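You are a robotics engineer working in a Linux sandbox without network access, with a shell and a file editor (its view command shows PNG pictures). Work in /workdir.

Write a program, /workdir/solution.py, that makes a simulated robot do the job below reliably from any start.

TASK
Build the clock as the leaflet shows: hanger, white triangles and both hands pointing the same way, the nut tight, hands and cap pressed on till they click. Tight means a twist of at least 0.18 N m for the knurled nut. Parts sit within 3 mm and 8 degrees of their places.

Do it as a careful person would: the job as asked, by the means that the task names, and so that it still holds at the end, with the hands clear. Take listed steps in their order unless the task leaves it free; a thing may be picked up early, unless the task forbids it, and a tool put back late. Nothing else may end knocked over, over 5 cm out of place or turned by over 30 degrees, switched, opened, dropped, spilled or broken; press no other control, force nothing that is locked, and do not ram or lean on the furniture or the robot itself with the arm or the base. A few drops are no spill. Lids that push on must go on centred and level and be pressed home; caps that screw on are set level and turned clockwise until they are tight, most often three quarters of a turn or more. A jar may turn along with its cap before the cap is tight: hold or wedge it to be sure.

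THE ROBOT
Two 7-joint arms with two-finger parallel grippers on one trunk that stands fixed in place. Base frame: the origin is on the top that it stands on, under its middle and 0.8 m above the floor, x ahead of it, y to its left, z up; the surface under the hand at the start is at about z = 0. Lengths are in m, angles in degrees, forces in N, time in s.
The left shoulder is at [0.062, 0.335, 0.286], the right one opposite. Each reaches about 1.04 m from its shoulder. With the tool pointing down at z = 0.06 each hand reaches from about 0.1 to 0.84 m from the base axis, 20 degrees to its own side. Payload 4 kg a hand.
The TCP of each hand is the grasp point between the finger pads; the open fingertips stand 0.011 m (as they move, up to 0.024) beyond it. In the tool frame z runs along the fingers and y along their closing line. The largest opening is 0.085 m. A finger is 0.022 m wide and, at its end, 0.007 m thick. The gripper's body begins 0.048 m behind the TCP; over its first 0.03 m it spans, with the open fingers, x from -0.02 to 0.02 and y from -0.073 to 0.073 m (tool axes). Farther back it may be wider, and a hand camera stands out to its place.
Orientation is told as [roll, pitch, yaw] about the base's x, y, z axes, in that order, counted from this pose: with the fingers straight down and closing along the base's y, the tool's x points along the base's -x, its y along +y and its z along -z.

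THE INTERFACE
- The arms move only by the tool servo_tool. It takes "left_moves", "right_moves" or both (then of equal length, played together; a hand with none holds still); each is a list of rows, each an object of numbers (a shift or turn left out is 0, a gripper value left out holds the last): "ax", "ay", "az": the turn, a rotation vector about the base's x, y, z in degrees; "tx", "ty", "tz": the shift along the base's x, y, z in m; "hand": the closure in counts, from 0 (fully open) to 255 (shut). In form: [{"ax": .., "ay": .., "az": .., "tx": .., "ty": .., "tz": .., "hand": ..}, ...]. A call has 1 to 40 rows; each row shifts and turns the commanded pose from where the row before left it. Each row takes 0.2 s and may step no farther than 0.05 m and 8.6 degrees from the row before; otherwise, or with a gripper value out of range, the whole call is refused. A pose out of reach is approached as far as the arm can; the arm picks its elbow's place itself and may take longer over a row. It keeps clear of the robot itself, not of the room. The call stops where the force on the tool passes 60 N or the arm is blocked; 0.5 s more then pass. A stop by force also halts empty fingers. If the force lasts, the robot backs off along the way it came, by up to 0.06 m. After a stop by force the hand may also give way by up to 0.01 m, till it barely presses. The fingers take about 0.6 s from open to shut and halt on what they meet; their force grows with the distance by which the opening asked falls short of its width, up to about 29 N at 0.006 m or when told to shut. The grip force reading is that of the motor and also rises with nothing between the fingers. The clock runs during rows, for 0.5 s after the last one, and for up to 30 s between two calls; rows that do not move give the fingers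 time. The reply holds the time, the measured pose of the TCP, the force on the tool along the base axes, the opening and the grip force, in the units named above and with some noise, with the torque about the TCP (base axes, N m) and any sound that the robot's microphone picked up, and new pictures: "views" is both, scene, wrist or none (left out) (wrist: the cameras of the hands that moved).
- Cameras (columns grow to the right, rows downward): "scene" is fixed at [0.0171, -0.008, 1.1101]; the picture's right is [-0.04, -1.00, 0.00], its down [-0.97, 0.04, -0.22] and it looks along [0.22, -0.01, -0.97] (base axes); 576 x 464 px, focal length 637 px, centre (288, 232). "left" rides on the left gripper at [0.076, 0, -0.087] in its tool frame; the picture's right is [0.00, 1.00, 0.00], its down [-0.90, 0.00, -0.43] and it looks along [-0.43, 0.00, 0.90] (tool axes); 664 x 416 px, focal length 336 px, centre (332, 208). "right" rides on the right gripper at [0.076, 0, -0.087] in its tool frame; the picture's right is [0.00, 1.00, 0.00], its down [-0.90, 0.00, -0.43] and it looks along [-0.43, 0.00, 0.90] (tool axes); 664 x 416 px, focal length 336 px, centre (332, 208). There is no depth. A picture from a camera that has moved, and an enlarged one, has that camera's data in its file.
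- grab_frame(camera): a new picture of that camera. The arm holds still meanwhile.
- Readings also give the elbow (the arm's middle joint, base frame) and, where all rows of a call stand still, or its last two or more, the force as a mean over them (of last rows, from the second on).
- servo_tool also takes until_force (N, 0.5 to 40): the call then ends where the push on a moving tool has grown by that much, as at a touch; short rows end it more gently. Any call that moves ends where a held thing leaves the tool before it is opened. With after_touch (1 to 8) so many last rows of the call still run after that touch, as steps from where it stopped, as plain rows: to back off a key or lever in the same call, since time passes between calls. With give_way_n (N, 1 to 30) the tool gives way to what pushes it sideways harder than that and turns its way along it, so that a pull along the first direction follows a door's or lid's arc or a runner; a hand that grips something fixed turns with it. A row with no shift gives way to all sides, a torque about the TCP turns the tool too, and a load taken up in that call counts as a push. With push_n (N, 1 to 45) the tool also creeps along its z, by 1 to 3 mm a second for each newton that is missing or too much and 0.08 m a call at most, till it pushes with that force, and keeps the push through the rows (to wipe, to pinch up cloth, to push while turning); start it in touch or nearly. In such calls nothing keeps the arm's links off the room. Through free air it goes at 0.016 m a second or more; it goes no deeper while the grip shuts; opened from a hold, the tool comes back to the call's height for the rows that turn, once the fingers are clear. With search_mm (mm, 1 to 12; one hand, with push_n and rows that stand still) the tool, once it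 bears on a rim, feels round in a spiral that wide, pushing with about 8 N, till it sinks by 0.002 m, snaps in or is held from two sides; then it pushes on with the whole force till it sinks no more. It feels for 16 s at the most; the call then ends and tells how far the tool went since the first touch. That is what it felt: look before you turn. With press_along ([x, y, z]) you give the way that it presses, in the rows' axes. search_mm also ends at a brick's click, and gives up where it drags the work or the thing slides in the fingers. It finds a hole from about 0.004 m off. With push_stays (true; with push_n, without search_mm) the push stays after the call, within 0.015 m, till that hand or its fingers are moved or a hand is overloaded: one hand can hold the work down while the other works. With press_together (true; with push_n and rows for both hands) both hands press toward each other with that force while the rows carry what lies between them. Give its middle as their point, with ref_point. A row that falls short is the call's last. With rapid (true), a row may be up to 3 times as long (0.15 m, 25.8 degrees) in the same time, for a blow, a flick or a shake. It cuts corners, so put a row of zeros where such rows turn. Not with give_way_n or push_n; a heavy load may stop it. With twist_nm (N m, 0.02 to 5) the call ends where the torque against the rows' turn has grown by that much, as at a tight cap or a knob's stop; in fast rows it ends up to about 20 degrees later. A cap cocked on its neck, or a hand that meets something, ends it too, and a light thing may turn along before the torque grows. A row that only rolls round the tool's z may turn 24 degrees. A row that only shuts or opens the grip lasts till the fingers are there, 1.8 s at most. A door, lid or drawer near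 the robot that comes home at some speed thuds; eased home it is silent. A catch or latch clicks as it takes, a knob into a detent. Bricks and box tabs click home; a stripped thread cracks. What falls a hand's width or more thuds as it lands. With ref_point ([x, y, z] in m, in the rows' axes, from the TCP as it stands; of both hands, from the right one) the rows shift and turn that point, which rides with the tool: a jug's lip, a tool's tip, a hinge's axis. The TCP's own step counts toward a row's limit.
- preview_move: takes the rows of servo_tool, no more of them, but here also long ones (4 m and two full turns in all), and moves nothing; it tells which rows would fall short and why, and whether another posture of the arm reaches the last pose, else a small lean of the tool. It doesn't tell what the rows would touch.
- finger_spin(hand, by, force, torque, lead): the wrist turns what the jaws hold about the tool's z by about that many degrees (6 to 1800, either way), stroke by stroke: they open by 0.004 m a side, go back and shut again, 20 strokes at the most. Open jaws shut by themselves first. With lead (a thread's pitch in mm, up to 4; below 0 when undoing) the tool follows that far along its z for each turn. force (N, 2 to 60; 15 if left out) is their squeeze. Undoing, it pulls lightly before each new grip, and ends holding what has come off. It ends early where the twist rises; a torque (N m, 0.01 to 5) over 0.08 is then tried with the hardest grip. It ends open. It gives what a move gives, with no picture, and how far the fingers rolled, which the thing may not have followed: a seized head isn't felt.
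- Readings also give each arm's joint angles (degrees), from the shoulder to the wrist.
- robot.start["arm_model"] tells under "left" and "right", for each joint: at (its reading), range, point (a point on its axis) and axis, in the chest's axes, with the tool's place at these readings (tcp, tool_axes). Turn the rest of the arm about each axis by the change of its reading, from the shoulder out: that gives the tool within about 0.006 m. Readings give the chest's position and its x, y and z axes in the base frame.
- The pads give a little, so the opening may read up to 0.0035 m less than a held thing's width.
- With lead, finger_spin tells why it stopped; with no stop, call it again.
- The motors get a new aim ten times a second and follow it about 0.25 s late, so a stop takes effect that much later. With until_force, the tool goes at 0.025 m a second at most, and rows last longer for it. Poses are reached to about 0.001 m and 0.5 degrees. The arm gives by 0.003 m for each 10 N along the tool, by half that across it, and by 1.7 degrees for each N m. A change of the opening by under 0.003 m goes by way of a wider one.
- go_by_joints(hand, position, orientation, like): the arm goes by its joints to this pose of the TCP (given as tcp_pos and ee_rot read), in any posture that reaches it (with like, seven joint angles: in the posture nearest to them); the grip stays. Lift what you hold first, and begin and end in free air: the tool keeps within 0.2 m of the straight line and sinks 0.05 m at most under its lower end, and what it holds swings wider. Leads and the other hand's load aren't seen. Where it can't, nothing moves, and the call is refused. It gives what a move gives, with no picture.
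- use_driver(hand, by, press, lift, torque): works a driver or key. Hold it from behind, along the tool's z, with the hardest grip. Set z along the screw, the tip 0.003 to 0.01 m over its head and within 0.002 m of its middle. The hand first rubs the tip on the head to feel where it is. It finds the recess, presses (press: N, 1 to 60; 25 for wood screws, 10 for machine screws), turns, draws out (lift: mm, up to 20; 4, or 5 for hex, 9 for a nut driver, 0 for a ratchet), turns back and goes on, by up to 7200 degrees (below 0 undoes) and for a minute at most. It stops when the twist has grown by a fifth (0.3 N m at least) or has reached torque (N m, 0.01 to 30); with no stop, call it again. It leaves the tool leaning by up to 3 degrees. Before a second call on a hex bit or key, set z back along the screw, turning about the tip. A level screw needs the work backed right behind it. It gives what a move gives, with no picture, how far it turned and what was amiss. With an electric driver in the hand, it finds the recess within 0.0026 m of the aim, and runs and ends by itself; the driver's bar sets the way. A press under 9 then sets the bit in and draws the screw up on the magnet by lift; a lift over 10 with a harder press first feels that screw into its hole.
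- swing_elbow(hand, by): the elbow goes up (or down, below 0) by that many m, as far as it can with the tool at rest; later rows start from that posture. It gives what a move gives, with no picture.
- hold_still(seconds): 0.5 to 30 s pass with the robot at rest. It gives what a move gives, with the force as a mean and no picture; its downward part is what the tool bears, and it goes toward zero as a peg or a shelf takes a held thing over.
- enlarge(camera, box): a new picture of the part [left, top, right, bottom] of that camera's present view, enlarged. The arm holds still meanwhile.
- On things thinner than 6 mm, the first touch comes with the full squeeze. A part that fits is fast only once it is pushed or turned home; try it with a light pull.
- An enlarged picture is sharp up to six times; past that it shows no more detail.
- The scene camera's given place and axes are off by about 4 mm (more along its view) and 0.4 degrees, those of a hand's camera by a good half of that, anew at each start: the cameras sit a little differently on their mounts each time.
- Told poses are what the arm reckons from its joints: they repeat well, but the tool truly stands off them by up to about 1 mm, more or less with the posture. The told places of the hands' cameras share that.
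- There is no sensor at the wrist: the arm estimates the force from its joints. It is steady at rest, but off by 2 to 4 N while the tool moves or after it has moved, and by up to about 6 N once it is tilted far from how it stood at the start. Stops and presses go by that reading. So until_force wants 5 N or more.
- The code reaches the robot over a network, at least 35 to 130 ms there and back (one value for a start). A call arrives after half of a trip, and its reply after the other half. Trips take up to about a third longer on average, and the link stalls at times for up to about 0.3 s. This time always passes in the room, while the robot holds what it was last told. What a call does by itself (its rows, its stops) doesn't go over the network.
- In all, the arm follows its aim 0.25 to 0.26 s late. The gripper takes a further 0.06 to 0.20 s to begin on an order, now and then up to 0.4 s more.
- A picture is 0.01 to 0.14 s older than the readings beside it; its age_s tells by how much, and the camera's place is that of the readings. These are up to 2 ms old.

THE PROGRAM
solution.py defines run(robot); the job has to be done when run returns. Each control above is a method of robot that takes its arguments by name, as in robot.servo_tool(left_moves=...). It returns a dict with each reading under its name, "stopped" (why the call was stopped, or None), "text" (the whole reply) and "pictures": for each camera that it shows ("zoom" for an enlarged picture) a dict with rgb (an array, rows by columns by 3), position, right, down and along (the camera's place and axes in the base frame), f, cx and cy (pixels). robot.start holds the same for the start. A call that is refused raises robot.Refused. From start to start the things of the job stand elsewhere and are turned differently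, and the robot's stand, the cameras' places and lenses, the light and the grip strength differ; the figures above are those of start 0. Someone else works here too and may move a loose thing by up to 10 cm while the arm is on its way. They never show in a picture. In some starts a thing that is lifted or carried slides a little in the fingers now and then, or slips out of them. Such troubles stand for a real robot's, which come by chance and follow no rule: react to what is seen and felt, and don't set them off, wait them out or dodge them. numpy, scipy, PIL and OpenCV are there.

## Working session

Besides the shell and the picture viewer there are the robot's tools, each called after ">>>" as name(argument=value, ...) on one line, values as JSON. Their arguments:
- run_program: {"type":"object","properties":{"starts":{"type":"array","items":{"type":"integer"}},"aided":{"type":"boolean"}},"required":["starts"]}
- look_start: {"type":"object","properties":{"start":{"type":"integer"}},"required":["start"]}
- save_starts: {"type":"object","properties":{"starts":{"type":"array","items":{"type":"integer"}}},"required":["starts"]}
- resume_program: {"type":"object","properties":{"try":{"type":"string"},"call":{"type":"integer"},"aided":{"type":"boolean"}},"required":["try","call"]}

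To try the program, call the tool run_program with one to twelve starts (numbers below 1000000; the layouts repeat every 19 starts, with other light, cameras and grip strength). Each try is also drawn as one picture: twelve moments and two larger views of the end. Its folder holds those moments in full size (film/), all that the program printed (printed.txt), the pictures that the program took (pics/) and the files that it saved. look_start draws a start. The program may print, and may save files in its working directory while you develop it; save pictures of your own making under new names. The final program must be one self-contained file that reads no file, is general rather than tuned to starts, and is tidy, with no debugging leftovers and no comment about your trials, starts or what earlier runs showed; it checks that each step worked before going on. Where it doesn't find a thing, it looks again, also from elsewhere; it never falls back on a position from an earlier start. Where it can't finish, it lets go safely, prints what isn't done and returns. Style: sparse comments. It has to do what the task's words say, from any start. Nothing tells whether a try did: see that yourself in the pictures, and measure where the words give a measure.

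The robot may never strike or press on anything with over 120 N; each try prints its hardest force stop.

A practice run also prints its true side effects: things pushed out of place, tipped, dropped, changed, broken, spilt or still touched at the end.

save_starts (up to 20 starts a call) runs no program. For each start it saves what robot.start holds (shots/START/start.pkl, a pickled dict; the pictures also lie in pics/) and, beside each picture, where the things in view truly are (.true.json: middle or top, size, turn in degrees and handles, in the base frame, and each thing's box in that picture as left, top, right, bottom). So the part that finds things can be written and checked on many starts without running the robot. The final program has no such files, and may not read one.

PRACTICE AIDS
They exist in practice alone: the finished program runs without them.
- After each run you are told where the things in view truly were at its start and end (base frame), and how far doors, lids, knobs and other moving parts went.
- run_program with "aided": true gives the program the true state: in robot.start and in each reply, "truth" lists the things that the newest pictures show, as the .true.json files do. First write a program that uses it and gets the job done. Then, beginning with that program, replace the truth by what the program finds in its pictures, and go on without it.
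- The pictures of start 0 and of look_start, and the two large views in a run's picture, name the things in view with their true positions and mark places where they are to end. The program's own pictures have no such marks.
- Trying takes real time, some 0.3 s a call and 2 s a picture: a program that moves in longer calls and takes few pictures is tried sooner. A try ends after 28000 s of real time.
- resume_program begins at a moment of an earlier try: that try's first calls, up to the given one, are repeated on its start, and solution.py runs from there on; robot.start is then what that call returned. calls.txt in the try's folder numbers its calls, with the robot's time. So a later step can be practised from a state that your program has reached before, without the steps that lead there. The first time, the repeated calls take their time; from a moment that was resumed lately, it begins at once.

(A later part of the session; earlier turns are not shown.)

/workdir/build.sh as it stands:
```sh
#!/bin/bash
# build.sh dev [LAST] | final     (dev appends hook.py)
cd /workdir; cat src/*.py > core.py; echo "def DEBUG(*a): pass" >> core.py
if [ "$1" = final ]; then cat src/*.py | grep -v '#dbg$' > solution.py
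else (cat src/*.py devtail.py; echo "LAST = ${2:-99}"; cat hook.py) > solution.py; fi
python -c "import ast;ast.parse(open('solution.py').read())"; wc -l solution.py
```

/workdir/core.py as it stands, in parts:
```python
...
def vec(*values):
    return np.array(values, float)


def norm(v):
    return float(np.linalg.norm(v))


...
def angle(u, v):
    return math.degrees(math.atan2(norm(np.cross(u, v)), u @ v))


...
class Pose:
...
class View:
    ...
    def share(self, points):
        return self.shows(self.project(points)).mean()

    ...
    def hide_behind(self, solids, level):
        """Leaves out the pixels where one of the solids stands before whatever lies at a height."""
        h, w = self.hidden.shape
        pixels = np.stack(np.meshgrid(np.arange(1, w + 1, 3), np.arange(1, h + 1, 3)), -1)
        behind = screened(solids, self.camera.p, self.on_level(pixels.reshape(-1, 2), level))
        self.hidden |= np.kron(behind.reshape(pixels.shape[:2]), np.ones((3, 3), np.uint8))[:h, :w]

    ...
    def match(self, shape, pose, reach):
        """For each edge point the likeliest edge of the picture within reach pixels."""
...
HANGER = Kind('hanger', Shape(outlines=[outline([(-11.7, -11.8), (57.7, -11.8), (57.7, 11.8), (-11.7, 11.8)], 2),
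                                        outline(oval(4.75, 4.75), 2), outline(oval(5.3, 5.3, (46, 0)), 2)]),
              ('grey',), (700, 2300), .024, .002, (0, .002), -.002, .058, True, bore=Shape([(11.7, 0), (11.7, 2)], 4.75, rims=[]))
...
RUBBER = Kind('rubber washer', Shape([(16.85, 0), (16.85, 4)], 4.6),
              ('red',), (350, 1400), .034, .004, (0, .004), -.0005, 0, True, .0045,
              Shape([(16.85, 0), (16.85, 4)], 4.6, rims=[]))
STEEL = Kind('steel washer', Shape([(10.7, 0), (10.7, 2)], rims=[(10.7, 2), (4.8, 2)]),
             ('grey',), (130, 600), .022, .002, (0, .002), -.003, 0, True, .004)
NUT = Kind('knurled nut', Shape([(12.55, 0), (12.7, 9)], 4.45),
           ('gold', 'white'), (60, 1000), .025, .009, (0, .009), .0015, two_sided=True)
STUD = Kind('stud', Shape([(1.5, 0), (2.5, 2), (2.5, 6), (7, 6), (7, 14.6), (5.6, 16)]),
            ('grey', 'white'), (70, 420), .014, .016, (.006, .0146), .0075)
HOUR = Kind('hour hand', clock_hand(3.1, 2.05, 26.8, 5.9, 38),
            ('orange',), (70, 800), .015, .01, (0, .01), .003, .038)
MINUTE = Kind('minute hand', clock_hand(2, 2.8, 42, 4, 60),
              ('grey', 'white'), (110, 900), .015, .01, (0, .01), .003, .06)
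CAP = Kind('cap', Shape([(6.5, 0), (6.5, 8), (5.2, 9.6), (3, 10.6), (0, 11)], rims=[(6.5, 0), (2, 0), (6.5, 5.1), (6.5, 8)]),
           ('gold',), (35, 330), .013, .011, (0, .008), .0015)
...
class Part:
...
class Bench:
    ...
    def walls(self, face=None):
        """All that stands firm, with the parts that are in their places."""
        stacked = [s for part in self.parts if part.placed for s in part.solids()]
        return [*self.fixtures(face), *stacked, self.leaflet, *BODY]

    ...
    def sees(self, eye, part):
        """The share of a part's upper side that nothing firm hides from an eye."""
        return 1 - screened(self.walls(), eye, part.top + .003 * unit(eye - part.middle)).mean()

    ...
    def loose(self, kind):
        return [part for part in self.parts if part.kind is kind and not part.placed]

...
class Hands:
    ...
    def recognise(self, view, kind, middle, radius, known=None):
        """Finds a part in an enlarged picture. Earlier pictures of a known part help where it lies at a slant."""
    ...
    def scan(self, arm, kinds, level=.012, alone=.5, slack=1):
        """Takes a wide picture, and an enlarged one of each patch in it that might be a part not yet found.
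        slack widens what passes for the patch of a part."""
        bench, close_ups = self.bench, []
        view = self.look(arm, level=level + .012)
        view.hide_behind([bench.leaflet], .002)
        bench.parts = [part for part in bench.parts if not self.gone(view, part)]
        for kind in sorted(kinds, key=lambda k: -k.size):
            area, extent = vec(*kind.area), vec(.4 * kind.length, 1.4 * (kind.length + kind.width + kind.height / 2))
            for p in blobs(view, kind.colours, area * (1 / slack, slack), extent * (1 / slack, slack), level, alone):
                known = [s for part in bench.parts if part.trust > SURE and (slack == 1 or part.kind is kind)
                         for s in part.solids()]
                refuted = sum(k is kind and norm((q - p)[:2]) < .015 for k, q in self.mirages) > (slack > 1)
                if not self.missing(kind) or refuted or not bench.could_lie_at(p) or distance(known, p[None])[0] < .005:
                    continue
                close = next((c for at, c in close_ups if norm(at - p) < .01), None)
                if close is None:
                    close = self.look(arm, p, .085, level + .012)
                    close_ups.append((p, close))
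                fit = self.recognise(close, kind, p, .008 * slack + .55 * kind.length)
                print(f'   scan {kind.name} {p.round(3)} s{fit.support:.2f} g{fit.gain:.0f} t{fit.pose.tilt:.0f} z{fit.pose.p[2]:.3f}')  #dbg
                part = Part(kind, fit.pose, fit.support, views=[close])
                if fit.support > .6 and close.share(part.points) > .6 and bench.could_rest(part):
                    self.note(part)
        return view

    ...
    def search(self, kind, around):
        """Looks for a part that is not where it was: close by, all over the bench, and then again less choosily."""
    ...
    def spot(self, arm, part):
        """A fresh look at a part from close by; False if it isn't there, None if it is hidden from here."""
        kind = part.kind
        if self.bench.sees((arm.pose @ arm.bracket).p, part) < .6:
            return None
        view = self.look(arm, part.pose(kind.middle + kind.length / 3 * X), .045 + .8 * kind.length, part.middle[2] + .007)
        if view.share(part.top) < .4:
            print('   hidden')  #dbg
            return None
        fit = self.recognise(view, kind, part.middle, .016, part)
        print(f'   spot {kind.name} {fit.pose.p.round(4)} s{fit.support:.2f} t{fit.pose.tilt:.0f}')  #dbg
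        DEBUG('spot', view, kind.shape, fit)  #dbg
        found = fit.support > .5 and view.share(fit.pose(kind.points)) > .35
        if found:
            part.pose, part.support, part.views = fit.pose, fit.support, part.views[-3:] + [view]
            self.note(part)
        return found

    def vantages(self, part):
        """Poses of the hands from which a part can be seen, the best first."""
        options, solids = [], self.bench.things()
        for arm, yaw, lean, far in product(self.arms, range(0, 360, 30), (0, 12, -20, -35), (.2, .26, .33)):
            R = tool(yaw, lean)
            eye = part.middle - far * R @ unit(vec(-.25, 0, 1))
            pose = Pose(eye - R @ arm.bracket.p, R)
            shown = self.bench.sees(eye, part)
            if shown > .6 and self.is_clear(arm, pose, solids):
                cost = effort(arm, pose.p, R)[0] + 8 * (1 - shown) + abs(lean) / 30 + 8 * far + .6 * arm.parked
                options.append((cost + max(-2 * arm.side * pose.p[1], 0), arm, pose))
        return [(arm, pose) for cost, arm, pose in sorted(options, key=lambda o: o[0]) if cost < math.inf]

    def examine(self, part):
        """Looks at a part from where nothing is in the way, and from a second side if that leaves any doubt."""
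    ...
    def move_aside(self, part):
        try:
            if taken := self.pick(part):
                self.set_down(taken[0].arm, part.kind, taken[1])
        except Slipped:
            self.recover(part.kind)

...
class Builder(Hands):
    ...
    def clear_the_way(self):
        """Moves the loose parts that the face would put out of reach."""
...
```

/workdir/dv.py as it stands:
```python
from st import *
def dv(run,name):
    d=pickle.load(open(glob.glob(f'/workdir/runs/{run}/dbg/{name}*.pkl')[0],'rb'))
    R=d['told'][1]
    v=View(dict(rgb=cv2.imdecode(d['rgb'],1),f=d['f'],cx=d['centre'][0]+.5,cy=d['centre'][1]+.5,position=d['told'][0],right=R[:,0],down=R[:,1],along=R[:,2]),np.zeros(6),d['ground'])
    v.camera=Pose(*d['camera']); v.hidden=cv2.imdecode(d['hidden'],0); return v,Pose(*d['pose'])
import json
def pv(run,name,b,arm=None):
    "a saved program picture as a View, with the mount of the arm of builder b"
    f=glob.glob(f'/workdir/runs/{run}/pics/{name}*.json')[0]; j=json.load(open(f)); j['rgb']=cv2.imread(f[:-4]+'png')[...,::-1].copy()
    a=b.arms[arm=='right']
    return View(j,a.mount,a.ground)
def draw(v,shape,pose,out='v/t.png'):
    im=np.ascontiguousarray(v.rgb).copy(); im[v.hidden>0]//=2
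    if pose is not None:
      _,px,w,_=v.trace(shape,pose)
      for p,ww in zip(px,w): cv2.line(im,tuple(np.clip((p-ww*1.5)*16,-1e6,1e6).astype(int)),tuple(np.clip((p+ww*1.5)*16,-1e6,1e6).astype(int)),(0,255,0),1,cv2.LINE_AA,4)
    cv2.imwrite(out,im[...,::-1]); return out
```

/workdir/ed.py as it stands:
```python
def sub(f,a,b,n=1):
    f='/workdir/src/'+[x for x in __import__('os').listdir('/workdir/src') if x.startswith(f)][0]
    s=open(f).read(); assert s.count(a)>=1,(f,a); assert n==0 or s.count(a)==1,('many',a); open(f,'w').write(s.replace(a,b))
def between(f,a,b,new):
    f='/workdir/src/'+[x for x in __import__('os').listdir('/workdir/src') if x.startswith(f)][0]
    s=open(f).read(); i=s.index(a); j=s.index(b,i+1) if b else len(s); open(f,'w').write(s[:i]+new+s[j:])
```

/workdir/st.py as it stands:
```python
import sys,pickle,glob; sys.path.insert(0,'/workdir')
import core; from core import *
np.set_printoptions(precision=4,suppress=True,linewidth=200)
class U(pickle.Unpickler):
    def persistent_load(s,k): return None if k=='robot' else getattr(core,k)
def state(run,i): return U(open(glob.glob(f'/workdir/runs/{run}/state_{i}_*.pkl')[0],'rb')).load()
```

```bash
cd /workdir && cat >> st.py <<'E'
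_state=state
def state(run,i):
    b=_state(run,i)
    if not hasattr(b,'mirages'):
        b.mirages=[]; b.shunned=[]
        for a in b.arms: a.obstacles=[b.bench.leaflet]
        for p in b.bench.parts: p.views=[p.first_view] if getattr(p,'first_view',None) else []
    return b
KN={k.name:k for k in (HANGER,RUBBER,STEEL,NUT,STUD,HOUR,MINUTE,CAP)}
E
cat > t_rec.py <<'E'
from dv import *
import time,os
ims=[]
for run in sys.argv[1:]:
    files=sorted(glob.glob(f'runs/{run}/dbg/*_spot.pkl')); n=0; step=0; b=None; prev=None
    for l in open(f'runs/{run}/log.txt'):
        if l.startswith('DONE'):
            step+=1
            try: b=state(run,step)
            except Exception: pass
        m=re.match(r'   spot (.*?) \[.* s([\d.]+) t(\d+)',l)
        if not m: continue
        kind=KN[m[1]]; v,pose=dv(run,os.path.basename(files[n])[:3]); n+=1
        old=Part(kind,pose); key=(kind.name,tuple(pose.p.round(3)))
        if key==prev: continue
        prev=key
        v.hide_behind(b.bench.walls(),old.middle[2]+.007)
        t=time.time(); f=b.recognise(v,kind,old.middle,.016,old if float(m[2])>.5 else None); t=time.time()-t
        e=norm(f.pose(kind.middle)-old.middle)*1e3; a=angle(f.pose.axis,pose.axis)
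        if e>1 or a>5 or f.support<.6:
            print(run,files[n-1][-12:],kind.name,'old',m[2],m[3],'new',round(f.support,2),round(f.pose.tilt),'e',round(e,1),'sees',round(b.bench.sees(v.camera.p,old),2),'share',round(v.share(old.top),2),round(t,1))
            draw(v,kind.shape,f.pose if f.support>0 else None,f'v/r_{run[-3:]}_{files[n-1][-12:-9]}.png')
    print(run,n)
E
rm -f v/r_*; (python t_rec.py 033_start114 033_start116 033_start117 033_start120 033_start129 033_start130 > v/o1.txt 2>&1 &  python t_rec.py 033_start118 033_start123 033_start127 033_start131 033_start132 > v/o2.txt 2>&1; wait); cat v/o1.txt v/o2.txt | grep -v alone
```

```text
033_start114 059_spot.pkl stud old 0.81 91 new 0.85 91 e 1.8 sees 1.0 share 1.0 0.6
033_start114 18
033_start116 103_spot.pkl stud old 0.70 91 new 0.71 91 e 1.4 sees 1.0 share 1.0 0.5
033_start116 104_spot.pkl stud old 0.84 90 new 0.87 91 e 2.0 sees 1.0 share 1.0 0.5
033_start116 113_spot.pkl stud old 0.43 29 new 0.76 90 e 3.9 sees 1.0 share 1.0 0.5
033_start116 114_spot.pkl stud old 0.82 91 new 0.83 90 e 1.1 sees 1.0 share 1.0 0.5
033_start116 33
033_start117 8
033_start120 4
033_start129 9
033_start130 20
033_start118 016_spot.pkl stud old 0.00 18 new 0.98 102 e 1.8 sees 0.39 share 0.32 0.5
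033_start118 018_spot.pkl stud old 0.00 102 new 0.97 102 e 2.6 sees 0.18 share 0.16 0.5
033_start118 020_spot.pkl stud old 0.00 20 new 0.83 15 e 1.8 sees 0.38 share 0.34 0.5
033_start118 022_spot.pkl stud old 0.00 19 new 0.87 15 e 1.3 sees 0.38 share 0.31 0.6
033_start118 024_spot.pkl stud old 0.00 18 new 0.96 102 e 0.6 sees 0.39 share 0.32 0.5
033_start118 026_spot.pkl stud old 0.00 20 new 0.97 102 e 1.8 sees 0.38 share 0.34 0.5
033_start118 028_spot.pkl stud old 0.00 19 new 0.97 102 e 1.7 sees 0.38 share 0.31 0.6
033_start118 030_spot.pkl stud old 0.00 18 new 0.82 15 e 1.6 sees 0.39 share 0.36 0.6
033_start118 032_spot.pkl stud old 0.00 18 new 0.87 15 e 1.5 sees 0.39 share 0.29 0.5
033_start118 034_spot.pkl stud old 0.00 18 new 0.84 17 e 1.5 sees 0.39 share 0.32 0.5
033_start118 036_spot.pkl stud old 0.00 19 new 0.87 16 e 1.0 sees 0.39 share 0.32 0.5
033_start118 038_spot.pkl stud old 0.00 19 new 0.88 20 e 1.6 sees 0.39 share 0.32 0.5
033_start118 105_spot.pkl hour hand old 0.00 64 new 0.0 0 e 5.0 sees 1.0 share 1.0 1.5
033_start118 106_spot.pkl hour hand old 0.00 111 new 0.0 0 e 5.0 sees 1.0 share 1.0 1.5
033_start118 49
033_start123 028_spot.pkl stud old 0.00 5 new 0.91 0 e 17.7 sees 0.0 share 0.0 0.5
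033_start123 030_spot.pkl stud old 0.00 4 new 0.83 0 e 17.8 sees 0.0 share 0.0 0.5
033_start123 032_spot.pkl stud old 0.00 9 new 0.85 0 e 17.2 sees 0.0 share 0.0 0.5
033_start123 034_spot.pkl stud old 0.00 6 new 0.79 0 e 18.4 sees 0.0 share 0.0 0.5
033_start123 036_spot.pkl stud old 0.00 20 new 0.85 0 e 17.5 sees 0.0 share 0.0 0.5
033_start123 038_spot.pkl stud old 0.00 5 new 0.85 0 e 18.6 sees 0.0 share 0.0 0.5
033_start123 040_spot.pkl stud old 0.00 7 new 0.84 0 e 17.7 sees 0.0 share 0.0 0.5
033_start123 042_spot.pkl stud old 0.00 20 new 0.83 0 e 17.3 sees 0.0 share 0.0 0.5
033_start123 044_spot.pkl stud old 0.00 6 new 0.83 0 e 18.4 sees 0.0 share 0.0 0.5
033_start123 046_spot.pkl stud old 0.00 7 new 0.84 0 e 18.6 sees 0.0 share 0.0 0.5
033_start123 40
033_start127 061_spot.pkl stud old 0.00 69 new 0.0 0 e 8.0 sees 1.0 share 1.0 0.6
033_start127 20
033_start131 2
033_start132 026_spot.pkl stud old 0.00 2 new 0.92 102 e 0.3 sees 0.42 share 0.42 0.6
033_start132 028_spot.pkl stud old 0.00 62 new 0.79 0 e 5.8 sees 0.54 share 0.54 0.6
033_start132 030_spot.pkl stud old 0.00 2 new 0.93 102 e 1.7 sees 0.42 share 0.42 0.6
033_start132 032_spot.pkl stud old 0.00 0 new 0.92 102 e 1.3 sees 0.42 share 0.42 0.6
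033_start132 034_spot.pkl stud old 0.00 62 new 0.79 0 e 7.7 sees 0.54 share 0.54 0.6
033_start132 038_spot.pkl stud old 0.00 62 new 0.8 151 e 4.7 sees 0.54 share 0.54 0.6
033_start132 040_spot.pkl stud old 0.00 62 new 0.84 0 e 7.0 sees 0.54 share 0.54 0.6
033_start132 042_spot.pkl stud old 0.00 98 new 0.82 0 e 0.9 sees 0.22 share 0.2 0.6
033_start132 37
```

```bash
cd /workdir && python - <<'E'
from ed import *
sub('e_hands', "(arm.pose @ arm.bracket).p, part) < .6:", "(arm.pose @ arm.bracket).p, part) < .7:")
sub('e_hands', "close.share(part.points) > .6", "close.share(part.top) > .65")
sub('e_hands', "view.share(fit.pose(kind.points)) > .35", "view.share(Part(kind, fit.pose).top) > .35")
sub('e_hands', "if shown > .6 and self.is_clear", "if shown > .7 and self.is_clear")
E
cat > hook.py <<'E'
def _test(self):
    for part in list(self.bench.parts)[2:7]:
        t = time.process_time(); print('EX', part.kind.name, self.examine(part), part.pose.p, time.process_time() - t)
    cap = self.bench.loose(CAP)[0]; self.bench.parts.remove(cap)
    self.search(CAP, cap.middle + vec(0, .15, 0)); print('SEARCH', self.bench.loose(CAP)[0].pose.p, cap.pose.p)
    self.bench.parts.append(Part(NUT, Pose(self.bench.frame(vec(-.07, -.1, .009)))))
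    self.move_aside(self.bench.parts[-1])
    self.clear_the_way()
_steps = Builder.steps
Builder.steps = lambda self: _steps(self)[:1] + [('test', lambda: _test(self))]
E
./build.sh dev
```

```text
2302 solution.py
```

>>> run_program(starts=[118])

```text
start 118: the program ran to its end; ended at 301 s after 156 calls; force stops 0; side effects: none; picture: runs/034_start118/film.png
truly, at the start (base frame, m): clock hanger middle [0.403, -0.045, 0.018], turned 0.0 degrees; rubber washer middle [0.167, 0.07, 0.019], turned -90.0 degrees; poured clock face middle [0.35, 0.19, 0.062], turned -90.0 degrees; steel washer middle [0.167, 0.005, 0.018], turned -90.0 degrees; hour stud middle [0.293, 0.091, 0.017], turned 54.0 degrees; hour stud middle [0.346, -0.12, 0.017], turned 125.0 degrees; hour stud middle [0.252, -0.135, 0.017], turned -53.0 degrees; hour hand middle [0.143, 0.35, 0.005], turned 1.0 degrees; centre cap middle [0.163, -0.051, 0.015], turned -146.0 degrees; blower switch middle [0.44, 0.396, 0.043], slid to 0.0 (shut 0.0, open 0.009); jar lid middle [0.686, 0.395, 0.092], turned -74.0 degrees; clock movement middle [0.285, -0.01, 0.07], turned -90.0 degrees; clock leaflet middle [0.545, 0.05, 0.133], turned -90.0 degrees; mini blower middle [0.412, 0.445, 0.024], turned -90.0 degrees; jar lid middle [0.71, 0.312, 0.092], turned -101.0 degrees; clock kit board middle [0.285, 0.04, 0.03], turned -90.0 degrees
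truly, at the end (base frame, m): clock hanger middle [0.403, -0.045, 0.018], turned 0.0 degrees; rubber washer middle [0.167, 0.07, 0.019], turned -90.0 degrees; poured clock face middle [0.35, 0.19, 0.062], turned -90.0 degrees; steel washer middle [0.167, 0.005, 0.018], turned -90.0 degrees; hour stud middle [0.205, 0.129, 0.017], turned 53.0 degrees; hour stud middle [0.346, -0.12, 0.017], turned 125.0 degrees; hour stud middle [0.252, -0.135, 0.017], turned -53.0 degrees; hour hand middle [0.143, 0.35, 0.005], turned 1.0 degrees; minute hand middle [0.154, 0.227, 0.014], turned -134.0 degrees; centre cap middle [0.163, -0.051, 0.015], turned -146.0 degrees; wet coaster middle [0.235, 0.635, 0.063], turned 70.0 degrees; yoghurt pot middle [0.235, 0.635, 0.03], turned 30.0 degrees; wet coaster middle [0.245, 0.505, 0.063], turned 110.0 degrees; kitchen scale tare button middle [0.154, -0.625, 0.019], slid to -0.0 (shut 0.0, open 0.002); kitchen scale middle [0.24, -0.57, 0.009], turned -90.0 degrees; yoghurt pot middle [0.245, 0.505, 0.03], turned 30.0 degrees
truly, parts that move: blower switch slides from 0 (shut) to 9 (open) mm: 0 at the start, 0 to 0 on the way, 0 at the end; kitchen scale tare button slides from 0 (shut) to 2 (open) mm: -0 at the start, -0 to -0 on the way, -0 at the end
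all done 285.0 463
```

```bash
cd /workdir; cut -c1-200 runs/034_start118/log.txt
```

```text
   movement [ 0.287 -0.01   0.053] [ 0.285 -0.009  0.053] s0.84
  mount [ 1.27  0.41 -0.25  0.01  0.02 -0.03] [ 0.2846 -0.01    0.053 ] 0.12 [array([ 76.1,   0. , -86.3]), array([ 75.7,   0.2, -86.5]), array([ 75.6,  -0. , -86.4]), array([ 75.9,   0. , -86.7])]
   scan minute hand [0.027 0.04  0.012] s0.64 g16 t109 z0.014
   scan minute hand [0.149 0.233 0.012] s0.88 g95 t0 z0.009
   scan hour hand [0.435 0.368 0.012] s0.32 g-9 t0 z-0.000
   scan hour hand [0.143 0.344 0.012] s0.78 g62 t0 z0.000
   scan knurled nut [ 0.07  -0.11   0.012] s0.81 g55 t0 z0.000
   scan stud [0.03  0.264 0.012] s0.15 g-32 t103 z0.010
   scan stud [ 0.078 -0.055  0.012] s0.93 g66 t47 z0.001
   scan stud [ 0.257 -0.142  0.012] s0.93 g56 t0 z0.009
   scan stud [0.298 0.09  0.012] s0.91 g53 t0 z0.009
   scan stud [ 0.353 -0.127  0.012] s0.86 g48 t0 z0.009
   scan cap [0.087 0.132 0.012] s0.00 g-1000 t0 z0.012
   scan cap [ 0.164 -0.049  0.012] s0.84 g38 t0 z0.009
  mount [-2.07 -1.63  3.81 -0.05  0.13 -0.06] [ 0.2854 -0.0107  0.053 ] 0.2 [array([ 75.2,  -0.6, -87.2]), array([ 76.1,   0.7, -87. ]), array([ 76.1,   1. , -87.1]), array([ 75.2,  -1. , -87.3])]
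  part hanger [ 0.4028 -0.0677  0.017 ] 0 1.0
  part rubber washer [0.1665 0.0697 0.017 ] 0 1.0
  part steel washer [0.1666 0.0047 0.017 ] 0 1.0
  part minute hand [0.1341 0.2444 0.009 ] 0 0.88
  part hour hand [0.1425 0.3339 0.    ] 0 0.78
  part knurled nut [ 0.0679 -0.1139  0.    ] 0 0.81
  part stud [ 0.0676 -0.059   0.0011] 47 0.93
  part stud [ 0.2519 -0.1348  0.009 ] 0 0.93
  part stud [0.2923 0.091  0.009 ] 0 0.91
  part stud [ 0.3456 -0.1195  0.009 ] 0 0.86
  part cap [ 0.163  -0.0518  0.009 ] 0 0.84
DONE finding the parts 94.9 157 cpu 12
  examine steel washer [0.1666 0.0047 0.017 ]
   spot steel washer [0.1674 0.0044 0.017 ] s0.70 t0
   spot steel washer [0.1672 0.0043 0.017 ] s0.62 t0
EX steel washer True [0.1672 0.0043 0.017 ] 1.52791255
  examine minute hand [0.1341 0.2444 0.009 ]
   spot minute hand [0.1352 0.2444 0.009 ] s0.86 t0
EX minute hand True [0.1352 0.2444 0.009 ] 2.5549726990000003
  examine hour hand [0.1425 0.3339 0.    ]
   spot hour hand [ 0.1443  0.334  -0.    ] s0.74 t0
   spot hour hand [ 0.1434  0.3344 -0.    ] s0.72 t0
EX hour hand True [ 0.1434  0.3344 -0.    ] 4.932087638000002
  examine knurled nut [ 0.0679 -0.1139  0.    ]
   spot knurled nut [ 0.068  -0.1129  0.    ] s0.91 t0
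EX knurled nut True [ 0.068  -0.1129  0.    ] 1.6966823499999997
  examine stud [ 0.0676 -0.059   0.0011]
   alone [ 0.068  -0.0586  0.0011] s0.89 t46 both [ 0.0682 -0.0588  0.0014] s0.76/0.87 t46 base 61
   spot stud [ 0.068  -0.0586  0.001 ] s0.87 t46
   alone [ 0.0678 -0.0587  0.0011] s0.84 t47 both [ 0.068  -0.0586  0.0011] s0.82/0.79 t47 base 34
   spot stud [ 0.068  -0.0586  0.0011] s0.79 t47
EX stud True [ 0.068  -0.0586  0.0011] 3.5139250590000017
   scan cap [ 0.163 -0.051  0.012] s0.79 g32 t0 z0.009
SEARCH [ 0.1626 -0.0514  0.009 ] [ 0.163  -0.0518  0.009 ]
  grasp knurled nut left cost 0.7 direct True slant 0 yaw -170 open 0.038 p [ 0.2148 -0.1102  0.034 ]
   spot knurled nut [ 0.2148 -0.1102  0.0135] s0.00 t0
  examine knurled nut [ 0.2148 -0.1102  0.009 ]
   spot knurled nut [ 0.2148 -0.1102  0.0135] s0.00 t0
   spot knurled nut [ 0.2148 -0.1102  0.0135] s0.00 t0
  grasp stud right cost 2.4 direct True slant 9 yaw 60 open 0.027 p [0.2906 0.0882 0.0401]
   spot stud [0.2935 0.0909 0.009 ] s0.96 t0
  grasp stud right cost 2.5 direct True slant 9 yaw 60 open 0.027 p [0.2918 0.088  0.0401]
   spot stud [0.2934 0.0906 0.009 ] s0.85 t0
   gripped gap 0.0141 force 20.4 at [-0.      0.0006 -0.0003]
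   hand stud was [-2.  -0.  30.9] now [-1.2 -0.  30.9] steady z31.4 s0.46 free z32.1 s0.46 turn 1.0 gap 0.0141
   hand stud was [-1.2 -0.  30.9] now [-1.3 -0.  30.9] steady z31.5 s0.75 free z32.1 s0.78 turn 0.2 gap 0.0141
   hand stud was [-1.3 -0.  30.9] now [-1.3 -0.  30.9] steady z31.4 s0.69 free z32.1 s0.74 turn 1.8 gap 0.0141
   stop servo_tool stopped in row 4 (right hand): the force on the tool changed by as much as was asked; the commanded pose now l
  set down stud [0.2042 0.1302 0.0094] tilt 0 short 0.0004
DONE test 285.0 463 cpu 70
```

```bash
cd /workdir && : > hook.py && ./build.sh dev && rm -rf src_035 && cp -r src src_035
```

```text
2292 solution.py
```

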